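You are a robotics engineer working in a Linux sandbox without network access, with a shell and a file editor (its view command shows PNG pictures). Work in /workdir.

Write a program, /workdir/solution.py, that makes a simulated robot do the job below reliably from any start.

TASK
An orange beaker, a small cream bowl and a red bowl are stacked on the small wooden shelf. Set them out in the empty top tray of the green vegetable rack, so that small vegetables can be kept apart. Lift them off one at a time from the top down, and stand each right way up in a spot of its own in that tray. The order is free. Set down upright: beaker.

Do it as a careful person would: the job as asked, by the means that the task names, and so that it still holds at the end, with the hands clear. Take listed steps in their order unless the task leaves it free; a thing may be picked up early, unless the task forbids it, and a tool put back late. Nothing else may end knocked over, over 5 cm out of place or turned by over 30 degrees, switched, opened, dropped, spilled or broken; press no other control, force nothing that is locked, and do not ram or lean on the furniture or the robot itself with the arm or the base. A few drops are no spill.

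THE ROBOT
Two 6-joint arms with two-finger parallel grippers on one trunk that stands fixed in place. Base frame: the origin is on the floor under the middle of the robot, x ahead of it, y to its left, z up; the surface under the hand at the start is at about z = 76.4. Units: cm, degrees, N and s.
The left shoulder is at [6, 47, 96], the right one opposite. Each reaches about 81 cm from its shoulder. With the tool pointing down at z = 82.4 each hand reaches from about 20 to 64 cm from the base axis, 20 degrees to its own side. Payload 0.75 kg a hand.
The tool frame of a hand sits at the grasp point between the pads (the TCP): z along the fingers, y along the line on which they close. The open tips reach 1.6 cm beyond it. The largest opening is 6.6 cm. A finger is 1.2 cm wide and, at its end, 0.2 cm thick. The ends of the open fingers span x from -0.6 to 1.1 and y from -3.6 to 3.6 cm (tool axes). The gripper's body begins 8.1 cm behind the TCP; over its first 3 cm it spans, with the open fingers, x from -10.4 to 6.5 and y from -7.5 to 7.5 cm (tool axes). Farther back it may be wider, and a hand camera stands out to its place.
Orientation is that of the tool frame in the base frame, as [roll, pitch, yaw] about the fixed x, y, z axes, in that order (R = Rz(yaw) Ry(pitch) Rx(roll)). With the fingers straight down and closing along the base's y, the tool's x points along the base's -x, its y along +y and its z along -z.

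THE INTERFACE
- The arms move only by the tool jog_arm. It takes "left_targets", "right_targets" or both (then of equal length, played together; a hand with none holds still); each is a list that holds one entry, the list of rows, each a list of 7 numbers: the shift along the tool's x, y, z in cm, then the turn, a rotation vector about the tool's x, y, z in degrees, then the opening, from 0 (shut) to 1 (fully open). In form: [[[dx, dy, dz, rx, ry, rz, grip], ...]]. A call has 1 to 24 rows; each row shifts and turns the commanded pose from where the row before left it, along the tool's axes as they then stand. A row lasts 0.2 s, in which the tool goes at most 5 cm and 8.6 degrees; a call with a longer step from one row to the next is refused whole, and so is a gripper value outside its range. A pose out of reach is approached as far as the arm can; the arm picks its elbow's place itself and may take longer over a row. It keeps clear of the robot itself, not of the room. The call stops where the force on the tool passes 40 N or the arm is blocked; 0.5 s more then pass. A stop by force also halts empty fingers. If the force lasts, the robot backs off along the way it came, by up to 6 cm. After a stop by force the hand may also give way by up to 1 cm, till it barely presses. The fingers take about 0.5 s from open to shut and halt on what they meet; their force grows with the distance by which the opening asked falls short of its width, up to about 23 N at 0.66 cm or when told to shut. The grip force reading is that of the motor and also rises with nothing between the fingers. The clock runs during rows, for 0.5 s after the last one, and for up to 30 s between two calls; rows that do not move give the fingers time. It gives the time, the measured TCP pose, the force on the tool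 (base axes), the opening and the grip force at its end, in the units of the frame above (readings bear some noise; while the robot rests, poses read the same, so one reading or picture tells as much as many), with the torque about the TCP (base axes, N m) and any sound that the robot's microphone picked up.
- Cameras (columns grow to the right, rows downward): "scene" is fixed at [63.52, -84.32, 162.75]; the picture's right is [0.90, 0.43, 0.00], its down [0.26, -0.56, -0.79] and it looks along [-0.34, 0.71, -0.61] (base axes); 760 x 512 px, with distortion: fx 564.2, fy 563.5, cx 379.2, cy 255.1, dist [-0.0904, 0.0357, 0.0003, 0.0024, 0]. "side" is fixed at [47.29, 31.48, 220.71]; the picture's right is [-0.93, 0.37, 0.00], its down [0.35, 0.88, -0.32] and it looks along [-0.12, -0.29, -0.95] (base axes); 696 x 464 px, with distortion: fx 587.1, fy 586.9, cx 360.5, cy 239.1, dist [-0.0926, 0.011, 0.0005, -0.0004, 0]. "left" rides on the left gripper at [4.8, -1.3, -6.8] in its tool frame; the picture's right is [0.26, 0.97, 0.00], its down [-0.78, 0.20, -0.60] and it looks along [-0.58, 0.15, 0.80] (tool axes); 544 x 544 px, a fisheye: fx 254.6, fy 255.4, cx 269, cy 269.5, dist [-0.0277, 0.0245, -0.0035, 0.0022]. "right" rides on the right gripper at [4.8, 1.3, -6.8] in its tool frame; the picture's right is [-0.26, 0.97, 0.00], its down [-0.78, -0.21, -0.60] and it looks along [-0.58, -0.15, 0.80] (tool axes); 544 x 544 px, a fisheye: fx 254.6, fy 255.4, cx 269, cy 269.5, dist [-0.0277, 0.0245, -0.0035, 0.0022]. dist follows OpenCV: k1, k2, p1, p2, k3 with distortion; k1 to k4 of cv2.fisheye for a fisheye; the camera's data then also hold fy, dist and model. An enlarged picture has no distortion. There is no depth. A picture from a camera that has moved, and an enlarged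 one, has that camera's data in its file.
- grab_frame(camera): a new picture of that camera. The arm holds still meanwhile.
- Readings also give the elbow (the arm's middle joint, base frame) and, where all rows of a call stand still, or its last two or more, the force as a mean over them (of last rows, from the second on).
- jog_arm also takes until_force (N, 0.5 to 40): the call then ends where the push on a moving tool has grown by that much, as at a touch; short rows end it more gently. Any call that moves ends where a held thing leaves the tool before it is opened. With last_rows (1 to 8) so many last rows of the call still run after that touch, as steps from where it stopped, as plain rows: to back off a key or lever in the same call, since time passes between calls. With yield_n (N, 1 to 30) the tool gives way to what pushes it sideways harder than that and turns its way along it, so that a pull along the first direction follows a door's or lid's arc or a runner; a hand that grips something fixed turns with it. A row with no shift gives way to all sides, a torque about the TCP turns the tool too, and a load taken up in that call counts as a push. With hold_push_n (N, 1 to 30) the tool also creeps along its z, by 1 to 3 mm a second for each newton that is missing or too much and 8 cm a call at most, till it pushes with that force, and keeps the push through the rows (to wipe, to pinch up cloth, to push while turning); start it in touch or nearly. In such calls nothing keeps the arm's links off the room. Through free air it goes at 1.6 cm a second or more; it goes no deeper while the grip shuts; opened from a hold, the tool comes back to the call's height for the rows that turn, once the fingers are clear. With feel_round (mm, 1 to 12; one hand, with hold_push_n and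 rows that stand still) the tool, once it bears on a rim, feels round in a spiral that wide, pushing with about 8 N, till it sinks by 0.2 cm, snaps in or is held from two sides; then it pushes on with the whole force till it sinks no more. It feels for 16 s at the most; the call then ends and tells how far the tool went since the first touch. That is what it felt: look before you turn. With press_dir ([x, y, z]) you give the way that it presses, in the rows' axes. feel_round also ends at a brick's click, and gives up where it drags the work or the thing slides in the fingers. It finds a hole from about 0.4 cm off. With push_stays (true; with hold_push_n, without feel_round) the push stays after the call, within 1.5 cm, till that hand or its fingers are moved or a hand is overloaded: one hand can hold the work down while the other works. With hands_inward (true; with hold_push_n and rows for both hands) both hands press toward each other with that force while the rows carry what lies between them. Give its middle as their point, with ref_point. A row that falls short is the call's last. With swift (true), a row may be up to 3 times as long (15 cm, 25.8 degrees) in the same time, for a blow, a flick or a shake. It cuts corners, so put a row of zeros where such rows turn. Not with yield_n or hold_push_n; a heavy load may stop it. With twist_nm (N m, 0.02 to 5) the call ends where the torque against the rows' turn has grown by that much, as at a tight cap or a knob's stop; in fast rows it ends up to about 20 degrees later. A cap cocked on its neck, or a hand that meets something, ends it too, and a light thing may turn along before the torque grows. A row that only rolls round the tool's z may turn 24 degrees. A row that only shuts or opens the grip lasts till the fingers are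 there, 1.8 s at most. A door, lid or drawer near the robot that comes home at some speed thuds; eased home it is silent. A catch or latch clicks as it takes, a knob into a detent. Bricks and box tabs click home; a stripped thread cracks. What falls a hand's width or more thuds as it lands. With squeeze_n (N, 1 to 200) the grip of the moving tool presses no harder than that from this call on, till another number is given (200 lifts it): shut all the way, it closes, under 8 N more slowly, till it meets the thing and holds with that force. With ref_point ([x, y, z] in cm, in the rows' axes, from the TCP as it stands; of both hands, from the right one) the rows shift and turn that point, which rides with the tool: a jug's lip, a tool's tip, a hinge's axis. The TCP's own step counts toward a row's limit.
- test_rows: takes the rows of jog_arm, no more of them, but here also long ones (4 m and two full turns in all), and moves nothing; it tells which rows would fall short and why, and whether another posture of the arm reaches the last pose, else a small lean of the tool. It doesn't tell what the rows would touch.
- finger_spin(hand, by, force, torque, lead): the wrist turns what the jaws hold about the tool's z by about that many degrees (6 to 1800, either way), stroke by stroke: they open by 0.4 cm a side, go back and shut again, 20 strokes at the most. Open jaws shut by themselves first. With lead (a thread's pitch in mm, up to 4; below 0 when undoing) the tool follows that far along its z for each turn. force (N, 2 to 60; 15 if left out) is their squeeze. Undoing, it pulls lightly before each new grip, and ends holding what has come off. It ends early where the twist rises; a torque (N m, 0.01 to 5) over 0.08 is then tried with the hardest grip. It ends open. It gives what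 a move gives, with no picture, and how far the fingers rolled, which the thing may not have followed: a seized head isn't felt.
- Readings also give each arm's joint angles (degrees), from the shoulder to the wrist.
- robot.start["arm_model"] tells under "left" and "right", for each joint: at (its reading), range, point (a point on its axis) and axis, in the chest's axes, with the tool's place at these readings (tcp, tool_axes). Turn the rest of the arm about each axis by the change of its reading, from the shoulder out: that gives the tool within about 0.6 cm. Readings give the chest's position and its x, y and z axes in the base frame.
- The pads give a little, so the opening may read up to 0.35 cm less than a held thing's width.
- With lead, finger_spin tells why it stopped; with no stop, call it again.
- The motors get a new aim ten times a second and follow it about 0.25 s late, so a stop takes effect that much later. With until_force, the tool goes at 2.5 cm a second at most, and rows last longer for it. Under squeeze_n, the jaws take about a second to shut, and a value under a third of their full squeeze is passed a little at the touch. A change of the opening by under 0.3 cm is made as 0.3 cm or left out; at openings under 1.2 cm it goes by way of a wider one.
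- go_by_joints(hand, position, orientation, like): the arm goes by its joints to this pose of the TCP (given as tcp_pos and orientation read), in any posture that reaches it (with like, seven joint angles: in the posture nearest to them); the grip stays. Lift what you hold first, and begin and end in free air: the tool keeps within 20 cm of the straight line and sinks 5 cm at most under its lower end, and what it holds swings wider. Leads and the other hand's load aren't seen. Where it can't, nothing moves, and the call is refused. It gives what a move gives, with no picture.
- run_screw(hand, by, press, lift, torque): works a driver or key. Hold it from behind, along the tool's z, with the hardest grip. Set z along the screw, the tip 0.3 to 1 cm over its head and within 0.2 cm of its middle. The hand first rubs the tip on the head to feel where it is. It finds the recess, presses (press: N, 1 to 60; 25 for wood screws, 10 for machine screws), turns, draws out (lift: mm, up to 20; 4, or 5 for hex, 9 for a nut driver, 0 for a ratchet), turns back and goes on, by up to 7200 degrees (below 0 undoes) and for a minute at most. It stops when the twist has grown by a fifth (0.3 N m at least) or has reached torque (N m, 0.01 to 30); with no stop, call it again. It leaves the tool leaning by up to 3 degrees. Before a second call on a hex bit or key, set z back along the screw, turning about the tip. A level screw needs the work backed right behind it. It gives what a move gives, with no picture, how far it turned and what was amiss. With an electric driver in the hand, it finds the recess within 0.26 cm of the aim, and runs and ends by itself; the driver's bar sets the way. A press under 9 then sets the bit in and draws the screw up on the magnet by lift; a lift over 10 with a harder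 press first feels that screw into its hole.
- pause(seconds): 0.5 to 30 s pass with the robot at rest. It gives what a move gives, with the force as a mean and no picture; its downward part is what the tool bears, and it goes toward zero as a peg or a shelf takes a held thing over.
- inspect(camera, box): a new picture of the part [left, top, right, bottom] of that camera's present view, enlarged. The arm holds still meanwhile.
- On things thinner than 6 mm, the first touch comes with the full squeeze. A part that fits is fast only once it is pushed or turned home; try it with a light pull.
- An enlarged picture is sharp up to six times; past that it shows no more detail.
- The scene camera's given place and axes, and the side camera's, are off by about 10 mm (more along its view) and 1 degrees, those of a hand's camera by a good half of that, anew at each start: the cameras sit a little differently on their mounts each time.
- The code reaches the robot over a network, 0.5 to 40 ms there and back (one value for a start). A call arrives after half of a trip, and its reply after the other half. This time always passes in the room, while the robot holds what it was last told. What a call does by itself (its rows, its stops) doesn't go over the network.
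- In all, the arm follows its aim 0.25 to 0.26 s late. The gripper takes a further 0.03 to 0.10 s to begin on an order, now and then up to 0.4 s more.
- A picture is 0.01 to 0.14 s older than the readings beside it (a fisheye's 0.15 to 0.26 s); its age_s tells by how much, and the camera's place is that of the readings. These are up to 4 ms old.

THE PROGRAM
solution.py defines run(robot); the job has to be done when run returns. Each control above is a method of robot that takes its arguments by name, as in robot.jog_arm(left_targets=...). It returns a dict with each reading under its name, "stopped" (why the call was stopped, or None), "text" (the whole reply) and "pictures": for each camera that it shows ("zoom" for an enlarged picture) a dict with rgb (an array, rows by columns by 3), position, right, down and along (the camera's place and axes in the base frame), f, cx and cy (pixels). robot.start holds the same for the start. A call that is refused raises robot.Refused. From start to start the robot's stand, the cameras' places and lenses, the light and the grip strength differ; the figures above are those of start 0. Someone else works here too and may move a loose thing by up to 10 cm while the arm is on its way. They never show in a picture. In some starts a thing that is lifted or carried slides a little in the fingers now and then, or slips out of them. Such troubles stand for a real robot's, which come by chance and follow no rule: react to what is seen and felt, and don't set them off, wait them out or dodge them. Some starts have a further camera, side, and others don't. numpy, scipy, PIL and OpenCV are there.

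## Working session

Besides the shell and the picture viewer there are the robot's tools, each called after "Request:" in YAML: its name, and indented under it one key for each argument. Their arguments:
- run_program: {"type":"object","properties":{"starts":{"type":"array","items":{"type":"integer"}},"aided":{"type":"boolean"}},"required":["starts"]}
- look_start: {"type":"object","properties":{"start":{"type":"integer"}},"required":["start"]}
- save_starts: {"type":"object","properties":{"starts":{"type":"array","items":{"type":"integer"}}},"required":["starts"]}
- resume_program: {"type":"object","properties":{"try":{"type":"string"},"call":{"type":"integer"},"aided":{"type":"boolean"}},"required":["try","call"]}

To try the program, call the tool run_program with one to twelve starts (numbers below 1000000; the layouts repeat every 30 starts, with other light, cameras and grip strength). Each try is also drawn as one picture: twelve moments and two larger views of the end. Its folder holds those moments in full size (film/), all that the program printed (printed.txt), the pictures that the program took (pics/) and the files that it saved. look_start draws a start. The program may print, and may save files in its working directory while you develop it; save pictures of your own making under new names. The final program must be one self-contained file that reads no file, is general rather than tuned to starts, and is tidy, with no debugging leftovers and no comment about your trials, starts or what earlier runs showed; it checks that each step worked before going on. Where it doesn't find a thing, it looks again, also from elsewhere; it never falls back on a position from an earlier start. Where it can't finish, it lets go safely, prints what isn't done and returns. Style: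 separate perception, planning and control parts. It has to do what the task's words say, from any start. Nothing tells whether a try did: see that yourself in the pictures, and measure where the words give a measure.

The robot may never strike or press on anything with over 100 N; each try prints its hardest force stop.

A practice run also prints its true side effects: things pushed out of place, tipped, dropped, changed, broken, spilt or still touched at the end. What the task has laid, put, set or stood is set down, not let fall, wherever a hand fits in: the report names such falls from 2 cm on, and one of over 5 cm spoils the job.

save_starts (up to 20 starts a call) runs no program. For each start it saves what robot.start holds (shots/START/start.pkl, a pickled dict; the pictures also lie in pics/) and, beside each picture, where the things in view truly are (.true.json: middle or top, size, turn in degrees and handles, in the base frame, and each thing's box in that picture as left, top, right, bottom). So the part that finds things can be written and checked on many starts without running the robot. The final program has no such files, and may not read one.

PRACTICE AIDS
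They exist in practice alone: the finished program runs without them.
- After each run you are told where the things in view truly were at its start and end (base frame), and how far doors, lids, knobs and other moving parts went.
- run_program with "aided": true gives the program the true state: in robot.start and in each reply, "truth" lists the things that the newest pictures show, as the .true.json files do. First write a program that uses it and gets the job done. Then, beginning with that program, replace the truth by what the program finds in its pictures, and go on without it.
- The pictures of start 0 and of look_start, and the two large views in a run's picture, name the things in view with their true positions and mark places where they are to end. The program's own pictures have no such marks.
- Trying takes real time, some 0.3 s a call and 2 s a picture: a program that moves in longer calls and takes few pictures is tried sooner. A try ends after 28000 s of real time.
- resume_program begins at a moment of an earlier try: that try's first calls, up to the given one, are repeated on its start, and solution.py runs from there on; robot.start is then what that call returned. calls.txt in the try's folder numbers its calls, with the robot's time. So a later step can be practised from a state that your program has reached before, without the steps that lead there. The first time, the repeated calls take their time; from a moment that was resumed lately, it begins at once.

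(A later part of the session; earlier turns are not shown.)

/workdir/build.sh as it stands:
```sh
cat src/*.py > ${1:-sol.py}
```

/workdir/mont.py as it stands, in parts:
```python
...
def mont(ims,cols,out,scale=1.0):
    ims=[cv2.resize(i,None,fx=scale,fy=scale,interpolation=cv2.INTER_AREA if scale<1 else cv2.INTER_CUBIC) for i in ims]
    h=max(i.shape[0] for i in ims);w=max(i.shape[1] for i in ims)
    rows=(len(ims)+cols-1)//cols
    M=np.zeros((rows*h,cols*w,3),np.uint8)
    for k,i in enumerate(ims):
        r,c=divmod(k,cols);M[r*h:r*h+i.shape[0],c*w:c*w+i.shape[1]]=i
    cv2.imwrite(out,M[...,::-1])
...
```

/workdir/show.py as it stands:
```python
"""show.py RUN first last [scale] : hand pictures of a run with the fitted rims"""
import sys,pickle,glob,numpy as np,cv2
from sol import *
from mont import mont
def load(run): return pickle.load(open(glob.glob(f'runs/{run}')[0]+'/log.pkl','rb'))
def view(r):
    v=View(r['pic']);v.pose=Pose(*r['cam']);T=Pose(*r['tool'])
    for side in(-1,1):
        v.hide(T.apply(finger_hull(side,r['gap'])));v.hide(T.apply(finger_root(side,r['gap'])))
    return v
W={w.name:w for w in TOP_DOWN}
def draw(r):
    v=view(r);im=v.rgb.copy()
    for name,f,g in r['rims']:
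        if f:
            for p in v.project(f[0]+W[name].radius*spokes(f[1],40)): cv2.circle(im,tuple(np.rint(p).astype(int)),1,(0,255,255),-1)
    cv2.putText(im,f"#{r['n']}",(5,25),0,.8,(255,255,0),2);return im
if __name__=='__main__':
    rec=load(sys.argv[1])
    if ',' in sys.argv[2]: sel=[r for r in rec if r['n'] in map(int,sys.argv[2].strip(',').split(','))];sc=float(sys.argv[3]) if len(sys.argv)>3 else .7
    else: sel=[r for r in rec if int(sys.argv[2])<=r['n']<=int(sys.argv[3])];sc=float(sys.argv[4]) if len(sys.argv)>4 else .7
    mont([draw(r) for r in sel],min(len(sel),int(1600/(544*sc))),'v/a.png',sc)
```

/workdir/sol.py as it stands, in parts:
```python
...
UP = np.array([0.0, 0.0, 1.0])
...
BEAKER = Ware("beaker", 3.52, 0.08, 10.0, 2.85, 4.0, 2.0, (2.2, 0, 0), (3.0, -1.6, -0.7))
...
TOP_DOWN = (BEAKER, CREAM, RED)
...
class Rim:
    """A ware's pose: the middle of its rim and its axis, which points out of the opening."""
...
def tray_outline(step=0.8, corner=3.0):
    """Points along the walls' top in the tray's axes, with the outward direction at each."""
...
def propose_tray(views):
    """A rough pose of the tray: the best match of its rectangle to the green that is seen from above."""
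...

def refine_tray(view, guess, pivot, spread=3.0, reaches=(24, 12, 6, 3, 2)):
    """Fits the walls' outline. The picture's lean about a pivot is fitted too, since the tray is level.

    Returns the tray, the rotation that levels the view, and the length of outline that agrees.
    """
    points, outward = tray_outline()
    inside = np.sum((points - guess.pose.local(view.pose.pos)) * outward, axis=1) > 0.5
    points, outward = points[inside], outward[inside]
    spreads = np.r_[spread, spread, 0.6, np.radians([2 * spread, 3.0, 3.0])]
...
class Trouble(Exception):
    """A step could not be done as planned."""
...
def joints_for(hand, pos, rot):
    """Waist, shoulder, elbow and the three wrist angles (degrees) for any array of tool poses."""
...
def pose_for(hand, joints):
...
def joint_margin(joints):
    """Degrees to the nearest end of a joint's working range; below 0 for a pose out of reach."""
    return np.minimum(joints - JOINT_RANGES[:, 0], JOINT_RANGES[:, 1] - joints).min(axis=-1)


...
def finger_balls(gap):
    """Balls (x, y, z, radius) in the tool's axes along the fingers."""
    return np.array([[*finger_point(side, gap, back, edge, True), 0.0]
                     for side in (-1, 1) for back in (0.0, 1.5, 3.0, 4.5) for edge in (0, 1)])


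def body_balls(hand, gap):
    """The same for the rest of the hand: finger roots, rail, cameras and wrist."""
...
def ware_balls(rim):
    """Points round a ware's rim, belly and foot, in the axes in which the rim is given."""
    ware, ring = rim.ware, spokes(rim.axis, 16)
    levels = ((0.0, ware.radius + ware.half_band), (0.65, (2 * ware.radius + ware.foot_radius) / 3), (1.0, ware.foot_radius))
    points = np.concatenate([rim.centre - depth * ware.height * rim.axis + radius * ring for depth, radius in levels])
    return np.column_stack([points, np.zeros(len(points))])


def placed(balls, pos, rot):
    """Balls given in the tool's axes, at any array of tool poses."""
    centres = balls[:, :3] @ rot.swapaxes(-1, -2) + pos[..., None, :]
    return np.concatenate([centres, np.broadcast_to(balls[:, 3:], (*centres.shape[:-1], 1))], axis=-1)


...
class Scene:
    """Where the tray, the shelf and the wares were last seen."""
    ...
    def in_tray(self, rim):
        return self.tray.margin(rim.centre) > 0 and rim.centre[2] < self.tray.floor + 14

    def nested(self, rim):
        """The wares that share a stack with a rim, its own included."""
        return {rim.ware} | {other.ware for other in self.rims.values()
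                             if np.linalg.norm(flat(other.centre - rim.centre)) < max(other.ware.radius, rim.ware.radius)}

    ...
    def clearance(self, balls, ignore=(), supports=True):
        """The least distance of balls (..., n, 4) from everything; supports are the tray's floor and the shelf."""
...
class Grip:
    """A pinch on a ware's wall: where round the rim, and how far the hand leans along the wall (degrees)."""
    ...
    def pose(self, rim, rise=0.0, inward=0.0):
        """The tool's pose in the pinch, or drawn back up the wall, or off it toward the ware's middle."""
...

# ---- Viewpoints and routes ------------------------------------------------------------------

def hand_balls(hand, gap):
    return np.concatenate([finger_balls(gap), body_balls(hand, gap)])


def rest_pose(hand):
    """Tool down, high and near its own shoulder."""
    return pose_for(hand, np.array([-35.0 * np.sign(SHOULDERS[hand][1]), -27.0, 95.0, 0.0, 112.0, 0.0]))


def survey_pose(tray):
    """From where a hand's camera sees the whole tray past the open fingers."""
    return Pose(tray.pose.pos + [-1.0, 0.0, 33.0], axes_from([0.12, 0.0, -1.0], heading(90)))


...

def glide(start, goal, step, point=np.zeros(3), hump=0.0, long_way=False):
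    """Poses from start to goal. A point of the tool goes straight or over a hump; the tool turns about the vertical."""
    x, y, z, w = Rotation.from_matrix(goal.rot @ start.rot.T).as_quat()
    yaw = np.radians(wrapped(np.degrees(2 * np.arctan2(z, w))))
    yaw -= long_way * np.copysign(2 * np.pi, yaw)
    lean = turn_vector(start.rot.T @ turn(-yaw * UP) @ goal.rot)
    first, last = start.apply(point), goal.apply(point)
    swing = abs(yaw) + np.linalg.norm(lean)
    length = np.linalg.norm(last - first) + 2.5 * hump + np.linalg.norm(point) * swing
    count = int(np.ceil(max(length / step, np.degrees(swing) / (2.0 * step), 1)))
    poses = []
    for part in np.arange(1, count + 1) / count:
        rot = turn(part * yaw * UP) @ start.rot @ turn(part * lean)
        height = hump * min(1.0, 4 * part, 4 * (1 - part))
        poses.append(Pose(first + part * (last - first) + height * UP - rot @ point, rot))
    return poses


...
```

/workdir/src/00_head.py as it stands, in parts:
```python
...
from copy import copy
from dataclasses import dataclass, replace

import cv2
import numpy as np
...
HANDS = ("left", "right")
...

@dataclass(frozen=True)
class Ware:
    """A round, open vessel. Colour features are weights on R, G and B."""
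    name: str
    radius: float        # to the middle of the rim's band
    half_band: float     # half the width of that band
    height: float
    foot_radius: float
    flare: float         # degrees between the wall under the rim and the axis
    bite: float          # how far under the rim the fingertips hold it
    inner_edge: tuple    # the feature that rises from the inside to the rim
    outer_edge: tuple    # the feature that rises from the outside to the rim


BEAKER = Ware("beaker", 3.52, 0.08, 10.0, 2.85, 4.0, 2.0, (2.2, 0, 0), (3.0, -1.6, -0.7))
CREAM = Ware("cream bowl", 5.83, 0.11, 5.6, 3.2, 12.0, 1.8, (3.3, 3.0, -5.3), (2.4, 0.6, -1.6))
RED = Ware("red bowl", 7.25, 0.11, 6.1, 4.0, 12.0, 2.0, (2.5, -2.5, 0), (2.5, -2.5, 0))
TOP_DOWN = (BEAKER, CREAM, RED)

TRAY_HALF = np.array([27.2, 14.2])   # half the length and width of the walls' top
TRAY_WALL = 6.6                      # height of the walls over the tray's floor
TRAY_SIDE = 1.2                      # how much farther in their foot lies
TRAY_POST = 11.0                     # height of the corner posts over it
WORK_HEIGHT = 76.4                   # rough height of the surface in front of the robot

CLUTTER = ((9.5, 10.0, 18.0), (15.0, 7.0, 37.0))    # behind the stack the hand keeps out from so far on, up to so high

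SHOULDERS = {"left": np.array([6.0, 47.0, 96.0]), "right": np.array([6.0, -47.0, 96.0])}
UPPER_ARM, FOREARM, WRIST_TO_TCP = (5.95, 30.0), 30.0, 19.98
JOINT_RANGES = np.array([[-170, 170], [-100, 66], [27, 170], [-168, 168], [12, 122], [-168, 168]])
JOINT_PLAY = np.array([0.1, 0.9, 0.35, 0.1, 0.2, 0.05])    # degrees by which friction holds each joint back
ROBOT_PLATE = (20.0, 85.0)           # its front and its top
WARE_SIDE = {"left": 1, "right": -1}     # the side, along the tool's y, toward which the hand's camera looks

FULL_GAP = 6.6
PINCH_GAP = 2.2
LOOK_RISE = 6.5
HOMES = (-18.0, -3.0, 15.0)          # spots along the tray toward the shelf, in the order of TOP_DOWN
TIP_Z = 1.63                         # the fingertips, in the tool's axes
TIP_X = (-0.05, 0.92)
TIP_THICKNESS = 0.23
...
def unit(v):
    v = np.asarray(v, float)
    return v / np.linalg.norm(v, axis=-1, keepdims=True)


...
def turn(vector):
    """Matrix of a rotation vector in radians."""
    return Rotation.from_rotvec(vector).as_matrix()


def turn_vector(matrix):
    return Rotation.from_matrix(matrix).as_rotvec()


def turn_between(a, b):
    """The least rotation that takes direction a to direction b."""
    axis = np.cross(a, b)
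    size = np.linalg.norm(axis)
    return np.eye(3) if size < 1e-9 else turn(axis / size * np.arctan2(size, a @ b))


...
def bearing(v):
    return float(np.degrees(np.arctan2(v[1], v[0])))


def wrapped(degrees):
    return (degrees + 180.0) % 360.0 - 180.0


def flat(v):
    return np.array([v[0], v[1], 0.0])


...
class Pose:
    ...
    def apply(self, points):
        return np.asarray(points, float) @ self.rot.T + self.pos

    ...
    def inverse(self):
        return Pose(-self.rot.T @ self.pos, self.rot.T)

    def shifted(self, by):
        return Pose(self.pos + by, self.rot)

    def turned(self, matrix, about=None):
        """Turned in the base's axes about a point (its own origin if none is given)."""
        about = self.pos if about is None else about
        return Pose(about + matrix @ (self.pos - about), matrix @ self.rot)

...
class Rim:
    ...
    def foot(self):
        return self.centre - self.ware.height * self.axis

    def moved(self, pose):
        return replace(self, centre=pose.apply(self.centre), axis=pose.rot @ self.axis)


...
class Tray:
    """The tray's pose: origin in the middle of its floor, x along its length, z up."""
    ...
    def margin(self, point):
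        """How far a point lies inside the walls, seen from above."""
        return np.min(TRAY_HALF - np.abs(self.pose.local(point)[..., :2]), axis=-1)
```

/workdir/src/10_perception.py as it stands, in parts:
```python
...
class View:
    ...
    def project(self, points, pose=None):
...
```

View /workdir/start0/pics/000_scene.png

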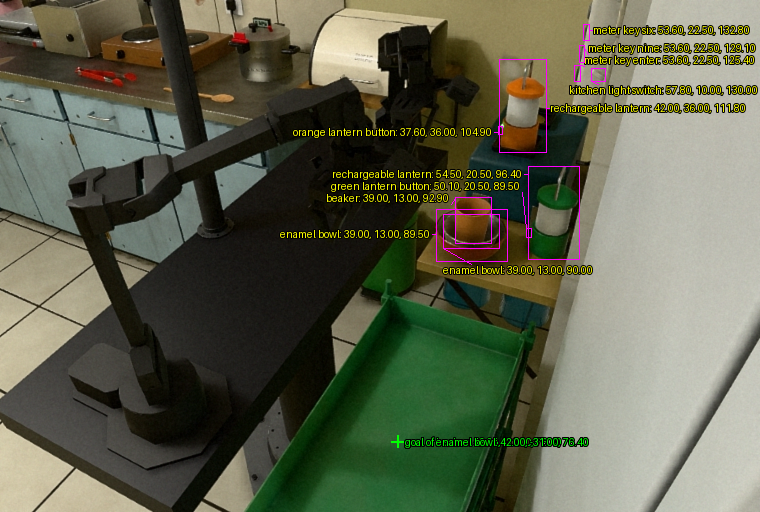

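View /workdir/v/a.png

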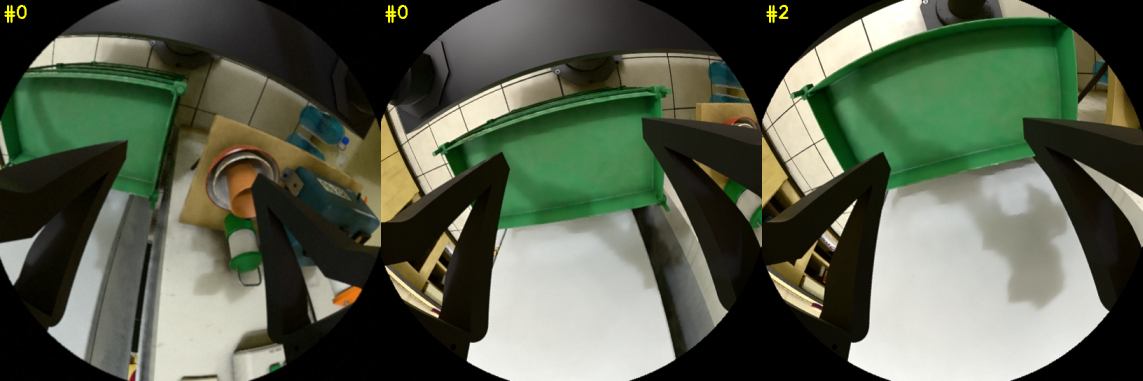

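```bash
cd /workdir && cat t14.py t17.py mont.py reg.py t15.py; cat devlib.py | head -60
```

```text
import pickle,time,numpy as np,cv2
import sol
from sol import *
from mont import mont
np.set_printoptions(precision=2,suppress=True,linewidth=160)
def tool_of(r,h): return Pose(np.array(r[h+'_tcp_pos']),Rotation.from_euler('xyz',r[h+'_orientation'],degrees=True).as_matrix())
def calib(st,h):
    v=View(st['pictures'][h]);tool=tool_of(st,h);nom=tool.inverse()@v.pose
    m,ag=fit_camera_mount(v,nom,st[h+'_finger_gap']);return nom,m,ag
def mkview(pic,nom,m,gap):
    v=View(pic);tool=v.pose@nom.inverse();v.pose=tool@m
    for side in(-1,1):
        v.hide(tool.apply(finger_hull(side,gap)));v.hide(tool.apply(finger_root(side,gap)))
    return v,tool
if __name__=='__main__':
  ims=[]
  for s in (0,1,3):
    st=pickle.load(open(f'shots/{s}/start.pkl','rb'));cal={h:calib(st,h) for h in HANDS}
    vs=[mkview(st['pictures'][h],*cal[h][:2],6.6)[0] for h in HANDS]
    t=time.time();T=propose_tray(vs);print(s,'prop',T.pose.pos,bearing(T.pose.rot[:,0]),round(time.time()-t,2))
    out,log=pickle.load(open(f'runs/005_start{s}/out.pkl','rb'))
    for o in out:
        if o['tag'] in('tray','t6','t0'):
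            v,tool=mkview(o['pic'],*cal[o['h']][:2],o['gap'])
            t=time.time();T2,lev,ag=refine_tray(v,T,tool.pos)
            print('  ',o['tag'],T2.pose.pos-[42,o['y0']-44,76.4],round(bearing(T2.pose.rot[:,0]),1),np.degrees(turn_vector(lev)),round(ag,2),round(time.time()-t,2))
            im=v.rgb.copy();im[v.clear==0]//=2
            for p in v.project(T2.pose.apply(tray_outline()[0]),v.pose.turned(lev,tool.pos)): cv2.circle(im,tuple(np.rint(p).astype(int)),1,(255,0,255),-1)
            ims.append(im)
  mont(ims[:1]+ims[2:5]+ims[10:11]+ims[12:],4,'v/a.png',0.85)
from show import *
np.set_printoptions(precision=1,suppress=True,linewidth=200)
r=load('008_start4')[-1];T=Pose(*r['tool']);y0=23
S=Scene(Tray(Pose(np.array([41.6,y0-44,76.4]),turn(np.pi/2*UP))));S.stack_foot=np.array([38.5,y0+.3,86.5])
S.rims={w:Rim(w,np.array([39,y0,z]),UP) for w,z in zip(TOP_DOWN,(97.9,92.8,92.6))};S.rims[BEAKER]=Rim(BEAKER,np.array([36.2,-2.35,86.3]),UP)
for hump in (0,4,10):
    poses=[T]+glide(T,rest_pose('left'),3.0,hump=hump)
    pos,rot=np.array([p.pos for p in poses]),np.array([p.rot for p in poses])
    print(joint_margin(joints_for('left',pos,rot)));B=placed(hand_balls('left',6.6),pos,rot);c=S.clearance(B[:,:,None]);print(c.min(1),c.argmin(1))
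print(joints_for('left',pos,rot)[-8:])
import sys,pickle,numpy as np,cv2
def mont(ims,cols,out,scale=1.0):
    ims=[cv2.resize(i,None,fx=scale,fy=scale,interpolation=cv2.INTER_AREA if scale<1 else cv2.INTER_CUBIC) for i in ims]
    h=max(i.shape[0] for i in ims);w=max(i.shape[1] for i in ims)
    rows=(len(ims)+cols-1)//cols
    M=np.zeros((rows*h,cols*w,3),np.uint8)
    for k,i in enumerate(ims):
        r,c=divmod(k,cols);M[r*h:r*h+i.shape[0],c*w:c*w+i.shape[1]]=i
    cv2.imwrite(out,M[...,::-1])
if __name__=='__main__':
    cam=sys.argv[1];starts=[int(a) for a in sys.argv[2].split(',')]
    ims=[]
    for s in starts:
        im=pickle.load(open(f'shots/{s}/start.pkl','rb'))['pictures'][cam]['rgb'].copy()
        cv2.putText(im,str(s),(10,30),0,1,(255,255,0),2);ims.append(im)
    mont(ims,int(sys.argv[3]),'v/m_'+cam+'.png',float(sys.argv[4]))
"""reg.py RUNGLOB [ware] : rerun rim sighting on logged pictures, both from the logged guess and from scratch"""
from show import *
import time,os
np.set_printoptions(precision=2,suppress=True,linewidth=200)
def truth(r,w):
    for t in r['truth'] or []:
        if (t['name']=='beaker' and w is BEAKER) or (t['name']=='enamel bowl' and w is not BEAKER and (max(t['size'][:2])>13.4)==(w is RED)):
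            return np.array(t['centre'])+[0,0,w.height/2],t['tilt']
def fmt(r,t): return 'None' if r is None else f"{r.centre-t[0] if t else r.centre} tilt {r.tilt:4.1f} s {r.support:.2f} e {r.extent:.2f}"
if __name__=='__main__':
  for d in sorted(glob.glob('runs/'+sys.argv[1])):
    if not os.path.exists(d+'/log.pkl'): continue
    for r in pickle.load(open(d+'/log.pkl','rb')):
        for name,f,g in r['rims']:
            if len(sys.argv)>2 and not name.startswith(sys.argv[2]): continue
            w=W[name];v=view(r);t=truth(r,w);G=Rim(w,*g)
            a=sight_rim(v,G,within(G.centre,14,4));b=find_rim(v,w,[UP],within(G.centre,14,9))
            print(d[5:],r['n'],name[:3],fmt(a,t),'|',fmt(b,t))
import time
from sol import *
np.set_printoptions(precision=1,suppress=True,linewidth=160)
for h in HANDS: print(rest_pose(h))
def show(S,T,r):
    P=T.take.pose(r);Q=T.put.pose(T.spot)
    print('  ',r.ware.name,T.take,T.put.azimuth,T.spot.centre,round(T.score,2),joints_for(T.take.hand,P.pos,P.rot),joints_for(T.take.hand,Q.pos,Q.rot),round(time.time()-t,1))
for y0 in (13,18,23):
    S=Scene(Tray(Pose(np.array([42,y0-44,76.4]),turn(np.pi/2*UP))));S.stack_foot=np.array([39,y0,86.5])
    S.rims={w:Rim(w,np.array([39,y0,z]),UP) for w,z in zip(TOP_DOWN,(97.9,92.8,92.6))}
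    print(y0)
    for w in TOP_DOWN:
        for k in range(2):
            t=time.time();r=S.rims[w];T=plan_transfer(S,r);show(S,T,r)
            P=T.take.pose(r);held=r.moved(P.inverse());h=T.take.hand
            Q=T.put.pose(T.spot).shifted(2.5*UP if k else way_in(h,T.spot))
            path=plan_route(S,h,P.shifted(lift_for(S,r)*UP),Q,0.2,2.0,held)
            print('      route',len(path),'foot z',np.array([held.moved(p).foot[2] for p in path[::3]]))
            S.rims[w]=T.spot
            if np.linalg.norm(T.spot.centre-home_of(S,w))<6 or w is RED: break
import numpy as np, pickle, cv2
from scipy.spatial.transform import Rotation as Rot
np.set_printoptions(precision=2,suppress=True,linewidth=160)
def unit(v): v=np.asarray(v,float); return v/np.linalg.norm(v)
def pose(r,h): return np.array(r[h+'_tcp_pos']),Rot.from_euler('xyz',r[h+'_orientation'],degrees=True).as_matrix()
def frame(z,y):
    z=unit(z); y=np.asarray(y,float); y=unit(y-z*(y@z)); return np.column_stack([np.cross(y,z),y,z])
class Cam:
    def __init__(s,p):
        s.p=np.array(p['position'],float); s.R=np.column_stack([p['right'],p['down'],p['along']]).astype(float)
        s.f=p['f'];s.fy=p.get('fy',p['f']);s.cx=p['cx'];s.cy=p['cy'];s.dist=p.get('dist');s.model=p.get('model');s.rgb=p.get('rgb')
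    def proj(s,P):
        X=(np.asarray(P,float)-s.p)@s.R
        return s.projc(X)
    def projc(s,X):
        x,y,z=X[...,0],X[...,1],X[...,2]
        if s.model=='fisheye':
            r=np.hypot(x,y)+1e-12;t=np.arctan2(r,z);k=s.dist
            td=t*(1+k[0]*t**2+k[1]*t**4+k[2]*t**6+k[3]*t**8);u=x*td/r;v=y*td/r
        else:
            u=x/z;v=y/z
            if s.model=='radial':
                k1,k2,p1,p2,k3=s.dist;r2=u*u+v*v;g=1+k1*r2+k2*r2**2+k3*r2**3
                u,v=u*g+2*p1*u*v+p2*(r2+2*u*u),v*g+p1*(r2+2*v*v)+2*p2*u*v
        return np.stack([s.f*u+s.cx,s.fy*v+s.cy],-1)
    def rayc(s,px):
        px=np.asarray(px,float);u=(px[...,0]-s.cx)/s.f;v=(px[...,1]-s.cy)/s.fy
        if s.model=='fisheye':
            td=np.hypot(u,v)+1e-12;t=td.copy();k=s.dist
            for _ in range(12): t=td/(1+k[0]*t**2+k[1]*t**4+k[2]*t**6+k[3]*t**8)
            return np.stack([u/td*np.sin(t),v/td*np.sin(t),np.cos(t)],-1)
        if s.model=='radial':
            k1,k2,p1,p2,k3=s.dist;a,b=u.copy(),v.copy()
            for _ in range(12):
                r2=a*a+b*b;g=1+k1*r2+k2*r2**2+k3*r2**3
                a,b=(u-2*p1*a*b-p2*(r2+2*a*a))/g,(v-p1*(r2+2*b*b)-2*p2*a*b)/g
            u,v=a,b
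        X=np.stack([u,v,np.ones_like(u)],-1);return X/np.linalg.norm(X,axis=-1,keepdims=True)
    def ray(s,px): return s.rayc(px)@s.R.T
    def onz(s,px,z):
        d=s.ray(px);return s.p+d*((z-s.p[2])/d[...,2])[...,None]
class Arm:
    def __init__(s,robot,h,log):
        s.robot=robot;s.h=h;s.p,s.R=pose(robot.start,h);s.g=1.0;s.r=robot.start;s.log=log
    def go(s,p,R=None,g=None,step=3.0,turn=7.0,hold=0,**kw):
        p=np.asarray(p,float);R=s.R if R is None else R;g=s.g if g is None else g
        rv=Rot.from_matrix(s.R.T@R).as_rotvec()
        n=int(max(1,np.ceil(np.linalg.norm(p-s.p)/step),np.ceil(np.degrees(np.linalg.norm(rv))/turn)))
        rows=[];Rc=s.R
        for i in range(n):
            rows.append([*(Rc.T@(p-s.p)/n),*np.degrees(rv/n),g]);Rc=Rc@Rot.from_rotvec(rv/n).as_matrix()
        rows+=[[0,0,0,0,0,0,g]]*hold
        rows=[[float(x) for x in r] for r in rows]
        for i in range(0,len(rows),24):
            s.r=s.robot.jog_arm(**{s.h+'_targets':[rows[i:i+24]]},**kw)
            if s.r['stopped']: print('STOP',s.r['stopped']);break
        s.p,s.R,s.g=p,R,g
        s.log.append(dict(kind='go',h=s.h,p=p,R=R,g=g,r={k:v for k,v in s.r.items() if k!='pictures'}))
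        return s.r
    def meas(s): return pose(s.r,s.h)
```

```bash
cd /workdir && cat > t20.py <<'EOF'
from show import *
np.set_printoptions(precision=2,suppress=True,linewidth=200)
rec=load('010_start4')
vs=[view(r) for r in rec[:2]];T=propose_tray(vs);print(T.pose.pos,bearing(T.pose.rot[:,0]))
r=rec[2];v=view(r);tool=Pose(*r['tool'])
ims=[]
for reaches in ((24,),(24,12,6,3,2),(40,24,24,12,6,3,2)):
    T2,lev,ag=refine_tray(v,T,tool.pos,reaches=reaches);print(T2.pose.pos,bearing(T2.pose.rot[:,0]),np.degrees(turn_vector(lev)),ag)
    im=v.rgb.copy();im[v.clear==0]//=2
    for p in v.project(T.pose.apply(tray_outline()[0])): cv2.circle(im,tuple(np.rint(p).astype(int)),1,(255,255,0),-1)
    for p in v.project(T2.pose.apply(tray_outline()[0]),v.pose.turned(lev,tool.pos)): cv2.circle(im,tuple(np.rint(p).astype(int)),1,(255,0,255),-1)
    ims.append(im)
mont(ims,3,'v/a.png',1.0)
EOF
python3 t20.py
```

```text
[ 40.  -20.   76.4] 89.99999999999999
[ 39.74 -20.93  76.37] 90.20342916991561 [0.65 3.72 0.  ] 35.2
[ 40.   -20.83  76.42] 89.68051645393246 [0.76 3.63 0.  ] 35.2
[ 41.84 -20.85  76.52] 89.86322657144422 [0.82 5.07 0.  ] 105.60000000000001
```

View /workdir/v/a.png

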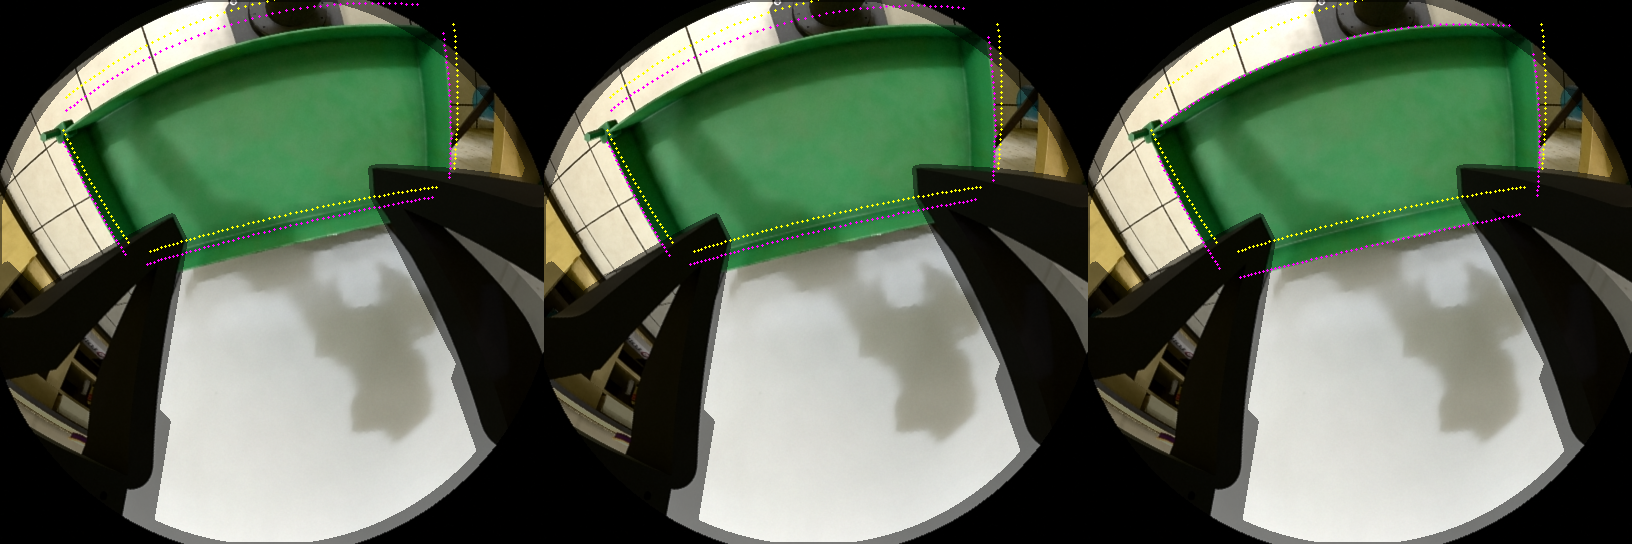

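```bash
cd /workdir && cat > t17.py <<'EOF'
from show import *
np.set_printoptions(precision=1,suppress=True,linewidth=200)
r=load('010_start0')[-1];T=Pose(*r['tool']);y0=13
S=Scene(Tray(Pose(np.array([41.2,y0-43.6,76.4]),turn(np.pi/2*UP))));S.stack_foot=np.array([38.1,y0,86.3])
S.rims={w:Rim(w,np.array([38.3,y0+.7,z]),UP) for w,z in zip(TOP_DOWN,(97.9,92.8,92.6))};S.rims[BEAKER]=Rim(BEAKER,np.array([35.33,-11.24,86.8]),UP)
print(rest_pose('left'),joints_for('left',T.pos,T.rot))
for hump in (0,4,10):
    poses=[T]+glide(T,rest_pose('left'),3.0,hump=hump)
    pos,rot=np.array([p.pos for p in poses]),np.array([p.rot for p in poses])
    print(joint_margin(joints_for('left',pos,rot)));B=placed(hand_balls('left',6.6),pos,rot);c=S.clearance(B[:,:,None]);print(c.min(1),c.argmin(1))
print(joints_for('left',pos,rot)[-8:])
EOF
python3 t17.py
```

```text
Pose(pos=array([ 22. ,  35.8, 116.7]), rot=array([[-0.8,  0.6, -0. ],
       [ 0.6,  0.8,  0. ],
       [ 0. ,  0. , -1. ]])) [-62.3  47.6  47.9   7.1  66.4 144.9]
[18.4 21.5 24.3 26.9 29.4 31.7 33.9 36.1 38.2 40.3 42.4 40.8 39.2 37.6 36.1 34.6 33.2 31.8 30.5 29.2 27.9 26.7 25.4 24.1 22.9 21.6 20.3 18.9 17.5 16.1 14.6 13.1 11.6 10. ]
[ 2.1  2.8  3.6  4.5  4.1  3.4  2.7  2.2  2.5  3.2  3.9  4.7  5.6  6.5  6.   5.3  4.8  4.   3.3  2.7  2.3  2.2  2.1  2.   0.4 -0.9 -1.5 -1.6 -1.  -0.4 -0.6 -0.   0.8  1.7] [ 8  8  8  6  4  3  1  1  1  0  0  0  0  0 20 20  7  5  3  1 34  9  9 37 22 33 33 28 28 28 36 36 36 36]
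[18.4 21.7 24.6 27.4 29.9 32.3 34.2 35.3 36.2 37.  35.3 33.6 31.9 30.3 28.7 27.1 25.7 24.2 22.8 21.5 20.2 18.9 17.6 16.3 15.1 14.  13.7 13.3 12.9 12.4 11.9 11.3 10.7 10. ]
[ 2.1  3.3  4.6  5.2  4.9  4.5  4.5  5.2  6.2  7.1  7.8  8.7  8.8  8.2  7.4  6.7  5.9  5.1  4.6  3.7  2.3  2.4  3.2  2.2  0.4 -0.8 -1.  -0.8 -0.3  0.4  0.6  0.9  1.3  1.7] [ 8  8  8  4  2  1  1  0  0  0  0  0 20  7  5  3  1  1  1 34 34 34 34 22 22 33 33 28 28 28 36 36 36 36]
[18.4 21.9 24.9 25.9 26.2 26.  25.3 24.2 22.5 23.2 23.  21.2 19.5 17.8 16.2 14.6 13.1 11.6 10.2  8.8  7.5  6.2  4.9  3.6  2.4  1.8  3.2  4.5  5.6  6.7  7.7  8.5  9.3 10. ]
[ 2.1  4.1  6.   6.3  6.4  7.   8.4 10.1 10.4 10.4 10.7 11.2 11.1 10.4  9.8  9.3  7.9  6.5  5.1  3.7  2.4  2.7  3.7  2.2  0.8  0.5  0.5  0.   0.4  0.9  1.6  2.2  1.9  1.7] [ 8  8  6  2  0  0  0  0 34 34 34 34  1  1  1 34 34 34 34 34 34 34 34 22 22 15 18 18 18 18 18 18 36 36]
[[-48.4  -7.5  72.    2.8 118.8  24.8]
 [-46.9 -10.5  75.9   2.2 117.5  20.7]
 [-45.2 -13.4  79.6   1.6 116.4  16.8]
 [-43.5 -16.2  83.    1.1 115.3  13.1]
 [-41.6 -19.   86.3   0.7 114.3   9.5]
 [-39.6 -21.7  89.4   0.4 113.5   6.1]
 [-37.4 -24.4  92.3   0.2 112.7   2.9]
 [-35.  -27.   95.   -0.  112.    0. ]]
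```

```bash
cd /workdir && python3 - <<'EOF'
import re
s=open('src/20_planning.py').read()
a=s.index('@dataclass(frozen=True)\nclass Transfer:')
b=s.index('# ---- Viewpoints and routes')
new='''@dataclass(frozen=True)
class Placing:
    """Where a held ware is to stand, and the tool's orientation there."""
    spot: Rim
    rot: np.ndarray
    score: float

    def pose(self, held):
        """The tool's pose that stands a ware, whose rim is given in the tool's axes, upright on the spot."""
        rot = turn_between(self.rot @ held.axis, UP) @ self.rot
        return Pose(self.spot.centre - rot @ held.centre, rot)


def way_in(hand, rim):
    """From a spot in the tray to the place over the walls from which a ware is lowered to it."""
    inward = unit(flat(SHOULDERS[hand]) - rim.centre * [1, 1, 0])
    return (TRAY_WALL + 2.0) * UP + (rim.ware.radius - rim.ware.foot_radius) * inward


def lift_for(scene, rim):
    """How high a ware has to rise to come free of what it stands in."""
    tops = [scene.rims[ware].centre[2] for ware in scene.nested(rim) if ware is not rim.ware]
    return max([top - rim.foot[2] + 2.0 for top in tops] + [2.5])


def pose_quality(scene, hand, places, rot, away, ware, among):
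    """How good, up to 1, it is to hold a ware with the tool at some places and on its way from them.

    The fingers may go among some wares. At 0 or below a place won't do.
    """
    pos = places + np.array([0.0, 0.3, 0.6, 1.0])[:, None, None] * away
    quality = np.minimum(joint_margin(joints_for(hand, pos, rot)).min(axis=0) / 8, 1.0)
    pos = pos[:, quality > 0]
    room = np.minimum(scene.clearance(placed(finger_balls(PINCH_GAP), pos, rot), among),
                      scene.clearance(placed(body_balls(hand, PINCH_GAP), pos, rot), {ware}))
    quality[quality > 0] = np.minimum(quality[quality > 0], (room.min(axis=0) - 0.3) / 2.2)
    return quality


def room_at(scene, ware, spots):
    """The gap between a ware and the tray's walls or the other wares, with its middle at some spots."""
    room = scene.tray.margin(spots) - TRAY_SIDE - ware.radius
    for other in scene.rims.values():
        if other.ware is not ware and scene.in_tray(other):
            apart = np.linalg.norm((spots - other.centre)[..., :2], axis=-1)
            room = np.minimum(room, apart - ware.radius - other.ware.radius - 2.0)
    return room


def well_placed(scene, ware):
    """Whether a ware stands upright on the tray's floor, apart from the others."""
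    rim = scene.rims.get(ware)
    return (rim is not None and scene.in_tray(rim) and rim.tilt < 12 and rim.foot[2] < scene.tray.floor + 2.0
            and room_at(scene, ware, rim.centre) > -1.2)


def home_of(scene, ware):
    """Where a ware should end: the first to come goes farthest from the shelf."""
    return scene.tray.pose.pos + HOMES[TOP_DOWN.index(ware)] * scene.shelf_end + ware.height * UP


def plan_take(scene, hand, rim, lean, failed):
    """The best grip with a given lean on a ware where it stands, and its quality; grips that failed count less."""
    away = max(lift_for(scene, rim), LOOK_RISE) * UP
    options = []
    for azimuth in range(0, 360, 15):
        grip = Grip(hand, azimuth, lean)
        pose = grip.pose(rim)
        joints = joints_for(hand, pose.pos, pose.rot)
        ease = min(joint_margin(joints), 40) / 400 - abs(joints[5]) / 3000
        doubt = 0.6 ** sum(other.hand == hand and abs(wrapped(other.azimuth - azimuth)) < 25 for other in failed)
        quality = pose_quality(scene, hand, pose.pos[None], pose.rot, away, rim.ware, scene.nested(rim))[0]
        options.append((doubt * quality, ease, grip))
    quality, _, grip = max(options, key=lambda option: option[0] + option[1])
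    return grip, quality


def plan_put(scene, hand, rot, held):
    """The best spot for a held ware and its turn there, from the tool's orientation now; None if there is none."""
    ware = held.ware
    grid = np.stack(np.meshgrid(np.arange(-24, 24.1, 1.5), np.arange(-10.5, 10.6, 1.5), [ware.height]), axis=-1)
    spots = scene.tray.pose.apply(grid.reshape(-1, 3))
    spots = spots[room_at(scene, ware, spots) > 1.0]
    if len(spots) == 0:
        return None
    roomy = room_at(scene, ware, spots) / 3.0
    astray = np.linalg.norm(spots - home_of(scene, ware), axis=1)
    away = way_in(hand, Rim(ware, spots, UP))
    upright = turn_between(rot @ held.axis, UP) @ rot
    best = None
    for yaw in range(-180, 180, 15):
        rot = turn(np.radians(yaw) * UP) @ upright
        quality = np.minimum(pose_quality(scene, hand, spots - rot @ held.centre, rot, away, ware, {ware}), roomy)
        score = quality - 0.03 * np.minimum(astray, 8.0) - 0.002 * astray - abs(yaw) / 1500
        score[quality <= 0] = -np.inf
        if np.isfinite(score.max()) and (best is None or score.max() > best.score):
            best = Placing(Rim(ware, spots[score.argmax()], UP), rot, score.max())
    return best


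def plan_grip(scene, rim, failed):
    """The grip that serves best to bring a ware to its spot in the tray, or toward it."""
    best, best_score = None, -np.inf
    for lean in sorted(range(-40, 41, 10), key=abs):
        for hand in HANDS:
            grip, quality = plan_take(scene, hand, rim, lean, failed)
            credit = quality - 2.8 / rim.ware.radius * (lean / 40) ** 2
            if quality > 0 and credit + 0.95 > best_score:
                pose = grip.pose(rim)
                placing = plan_put(scene, hand, pose.rot, rim.moved(pose.inverse()))
                if placing and placing.score + credit > best_score:
                    best, best_score = grip, placing.score + credit
    if best is None:
        raise Trouble(f"no hand can bring the {rim.ware.name} to a free spot")
    return best


def next_ware(scene):
    """The ware to move next, or None. One that stands where the next has to come in is moved on first."""
    waiting = [ware for ware in TOP_DOWN if ware in scene.rims and not well_placed(scene, ware)]
    if not waiting:
        return None
    untidy = [ware for ware in waiting if scene.in_tray(scene.rims[ware])]
    in_the_way = [ware for ware, rim in scene.rims.items() if scene.in_tray(rim)
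                  and (rim.centre - home_of(scene, ware)) @ scene.shelf_end > 8]
    return (untidy + in_the_way + waiting)[0]


'''
s=s[:a]+new+s[b:]
a=s.index('def rest_pose(hand):');b=s.index('def survey_pose')
s=s[:a]+'''def rest_pose(hand):
    """Tool down, high over the robot's own plate."""
    side = np.sign(SHOULDERS[hand][1])
    return pose_for(hand, np.array([-62.0 * side, -20.0, 92.0, 0.0, 108.0, 0.0]))


'''+s[b:]
a=s.index('def glide(')
s=s[:a]+'''def glide(start, goal, step, point=np.zeros(3), detour=np.zeros(3), long_way=False):
    """Poses from start to goal. A point of the tool goes straight or by a detour; the tool turns about the vertical."""
    x, y, z, w = Rotation.from_matrix(goal.rot @ start.rot.T).as_quat()
    yaw = np.radians(wrapped(np.degrees(2 * np.arctan2(z, w))))
    yaw -= long_way * np.copysign(2 * np.pi, yaw)
    lean = turn_vector(start.rot.T @ turn(-yaw * UP) @ goal.rot)
    first, last = start.apply(point), goal.apply(point)
    swing = abs(yaw) + np.linalg.norm(lean)
    length = np.linalg.norm(last - first) + 2.5 * np.linalg.norm(detour) + np.linalg.norm(point) * swing
    count = int(np.ceil(max(length / step, np.degrees(swing) / (2.0 * step), 1)))
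    poses = []
    for part in np.arange(1, count + 1) / count:
        rot = turn(part * yaw * UP) @ start.rot @ turn(part * lean)
        aside = detour * min(1.0, 4 * part, 4 * (1 - part))
        poses.append(Pose(first + part * (last - first) + aside - rot @ point, rot))
    return poses


def plan_route(scene, hand, start, goal, gap, step, held=None):
    """Poses along the freest of several ways to a goal; held is a ware's rim in the tool's axes."""
    balls = hand_balls(hand, gap)
    if held:
        balls = np.concatenate([balls, ware_balls(held)])
    point = held.centre if held else np.zeros(3)
    inward = unit(flat(SHOULDERS[hand] - (start.pos + goal.pos) / 2))
    options = []
    for long_way, pull, rise in product((False, True), (0.0, 4.0, 9.0), (0.0, 2.0, 4.0, 7.0, 10.0, 14.0, 19.0)):
        poses = glide(start, goal, step, point, rise * UP + pull * inward, long_way)
        pos, rot = np.array([p.pos for p in [start] + poses]), np.array([p.rot for p in [start] + poses])
        joints = joints_for(hand, pos, rot)
        if joint_margin(joints[1:]).min() < -4 or np.abs(np.diff(joints, axis=0)).max() > 60:
            continue
        room = scene.clearance(placed(balls, pos, rot), {held.ware} if held else ())
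        if room.min() > min(0.5, room[0] - 0.2, room[-1] - 0.2):
            options.append((min(room.min(), 2.0 if held else 4.0) - 0.04 * rise - 0.1 * pull - long_way, poses))
    if not options:
        raise Trouble(f"the {hand} hand has no free way")
    return max(options, key=lambda option: option[0])[1]
'''
open('src/20_planning.py','w').write(s)
s=open('src/00_head.py').read()
s=s.replace('from dataclasses import dataclass, replace\n','from dataclasses import dataclass, replace\nfrom itertools import product\n')
open('src/00_head.py','w').write(s)
s=open('src/12_tray.py').read()
s=s.replace('reaches=(24, 12, 6, 3, 2)):','reaches=(60, 40, 24, 12, 6, 3, 2)):')
open('src/12_tray.py','w').write(s)
EOF
sh build.sh; cat > t15.py <<'EOF'
import time
from sol import *
np.set_printoptions(precision=1,suppress=True,linewidth=160)
for h in HANDS: print(rest_pose(h).pos)
for y0 in (13,18,23):
    S=Scene(Tray(Pose(np.array([42,y0-44,76.4]),turn(np.pi/2*UP))));S.stack_foot=np.array([39,y0,86.5])
    S.rims={w:Rim(w,np.array([39,y0,z]),UP) for w,z in zip(TOP_DOWN,(97.9,92.8,92.6))}
    print(y0)
    for k in range(8):
        w=next_ware(S)
        if w is None: break
        t=time.time();r=S.rims[w];g=plan_grip(S,r,[]);h=g.hand
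        P=g.pose(r);held=r.moved(P.inverse());T=plan_put(S,h,P.rot,held);Q=T.pose(held)
        print('  ',w.name,g,T.spot.centre,round(T.score,2),joints_for(h,P.pos,P.rot),joints_for(h,Q.pos,Q.rot),round(time.time()-t,1))
        t=time.time();path=plan_route(S,h,P.shifted(lift_for(S,r)*UP),Q.shifted(2.5*UP if S.in_tray(r) else way_in(h,T.spot)),0.2,2.0,held)
        print('      route',len(path),'foot z',np.array([held.moved(p).foot[2] for p in path[::3]]),round(time.time()-t,1))
        S.rims[w]=T.spot
        plan_route(S,h,Q.shifted(4.5*UP),rest_pose(h) if h=='left' else survey_pose(S.tray),6.6,3.0)
EOF
python3 t15.py
```

```text
[ 17.2  25.9 115.5]
[ 17.2 -25.9 115.5]
13
   beaker Grip(hand='left', azimuth=150, lean=20) [ 36.  -11.5  86.4] 0.62 [-56.5  20.7  80.7  19.7  84.7  59.9] [-62.9  52.2  47.7   8.6  61.3 143.6] 0.8
      route 23 foot z [95.1 95.9 95.8 94.5 93.3 92.  89.5 86.1] 0.1
   beaker Grip(hand='right', azimuth=180, lean=0) [ 42.  -49.   86.4] 1.0 [ 55.1  24.4  95.4  -3.9  58.  -33. ] [ -2.9   4.6 125.9   0.3  45.5 -93.1] 1.8
      route 19 foot z [78.9 78.9 78.9 78.9 78.9 78.9 78.9] 0.1
   cream bowl Grip(hand='right', azimuth=180, lean=30) [ 42. -34.  82.] 1.0 [ 64.8  45.4  50.8   3.7  51.9 -29.9] [   6.6   10.4  138.4   63.6   32.1 -142.3] 1.5
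      route 30 foot z [94.8 95.5 96.1 95.4 94.4 93.5 92.5 91.6 89.3 86.7] 0.1
   red bowl Grip(hand='right', azimuth=270, lean=-20) [ 42.  -16.   82.5] 0.96 [  62.4   44.8   50.4  -13.5   65.6 -111.9] [ 40.6  17.2 121.9 -27.2  22.1 -98.7] 0.6
      route 20 foot z [89.2 89.8 89.6 89.  88.4 87.4 85.6] 0.1
18
   beaker Grip(hand='left', azimuth=225, lean=-10) [37.5 -6.5 86.4] 0.65 [-47.9  11.1  92.6   4.8  66.6  -4.1] [-62.1  51.8  46.2  -1.2  71.3  28.5] 0.5
      route 20 foot z [95.1 96.  95.4 93.9 92.4 90.2 86.3] 0.1
   beaker Grip(hand='right', azimuth=180, lean=0) [ 42.  -44.   86.4] 1.0 [ 57.   33.   80.5  -3.7  64.3 -31.5] [  6.3   4.8 125.6  -0.6  45.7 -83.3] 1.4
      route 19 foot z [78.9 78.9 78.9 78.9 78.9 78.9 78.9] 0.1
   cream bowl Grip(hand='left', azimuth=240, lean=-20) [ 42. -11.  82.] 0.68 [-56.7  14.9  99.5  23.7  54.6 -36.6] [-62.9  57.4  45.8   1.3  53.6  28.7] 0.6
      route 23 foot z [94.9 95.7 95.7 94.4 93.2 91.9 89.5 86.1] 0.1
   cream bowl Grip(hand='right', azimuth=180, lean=0) [ 42. -29.  82.] 1.0 [ 54.4  30.6  95.  -13.1  48.2 -27.3] [ 35.3  12.4 126.6 -13.2  31.8 -44.1] 0.7
      route 9 foot z [78.9 78.9 78.9] 0.1
   red bowl Grip(hand='left', azimuth=210, lean=-10) [ 42.  -11.   82.5] 0.94 [-55.8  10.8 104.5  13.6  54.4  -1.7] [-63.5  58.1  42.1   2.4  64.3  41.8] 0.4
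      route 19 foot z [89.2 89.8 89.5 88.9 88.3 86.9 85. ] 0.1
23
   beaker Grip(hand='left', azimuth=225, lean=0) [37.5 -1.5 86.4] 0.66 [-42.9  11.   92.2   4.1  76.7   1.1] [-61.8  51.6  46.1   3.9  81.4  12.6] 0.6
      route 19 foot z [95.1 96.1 95.2 93.6 92.1 89.1 85. ] 0.1
   beaker Grip(hand='right', azimuth=195, lean=0) [ 42.  -39.   86.4] 1.0 [ 59.2  39.2  69.3  -3.   68.6 -44.8] [ 12.9   5.9 124.1   0.2  46.  -92.2] 1.4
      route 19 foot z [78.9 78.9 78.9 78.9 78.9 78.9 78.9] 0.1
   cream bowl Grip(hand='left', azimuth=210, lean=0) [42.  -4.5 82. ] 0.7 [-50.    9.8 104.6  13.2  64.1   4.4] [-63.4  58.   42.4  11.1  74.4  24.1] 0.6
      route 21 foot z [94.9 95.8 95.4 94.  92.7 91.1 87.4] 0.1
   cream bowl Grip(hand='right', azimuth=195, lean=0) [ 42. -24.  82.] 1.0 [ 56.9  35.9  85.  -10.4  50.5 -42.1] [ 38.4  14.6 123.   -9.1  31.7 -59.3] 0.7
      route 10 foot z [78.9 78.9 78.9 78.9] 0.1
   red bowl Grip(hand='left', azimuth=210, lean=-10) [42.  -6.  82.5] 0.94 [-51.2   4.  113.8  13.1  51.1   2.6] [-61.1  46.3  65.2   2.   53.   43.9] 0.4
      route 19 foot z [89.2 89.8 89.5 88.9 88.3 86.9 85. ] 0.1
```

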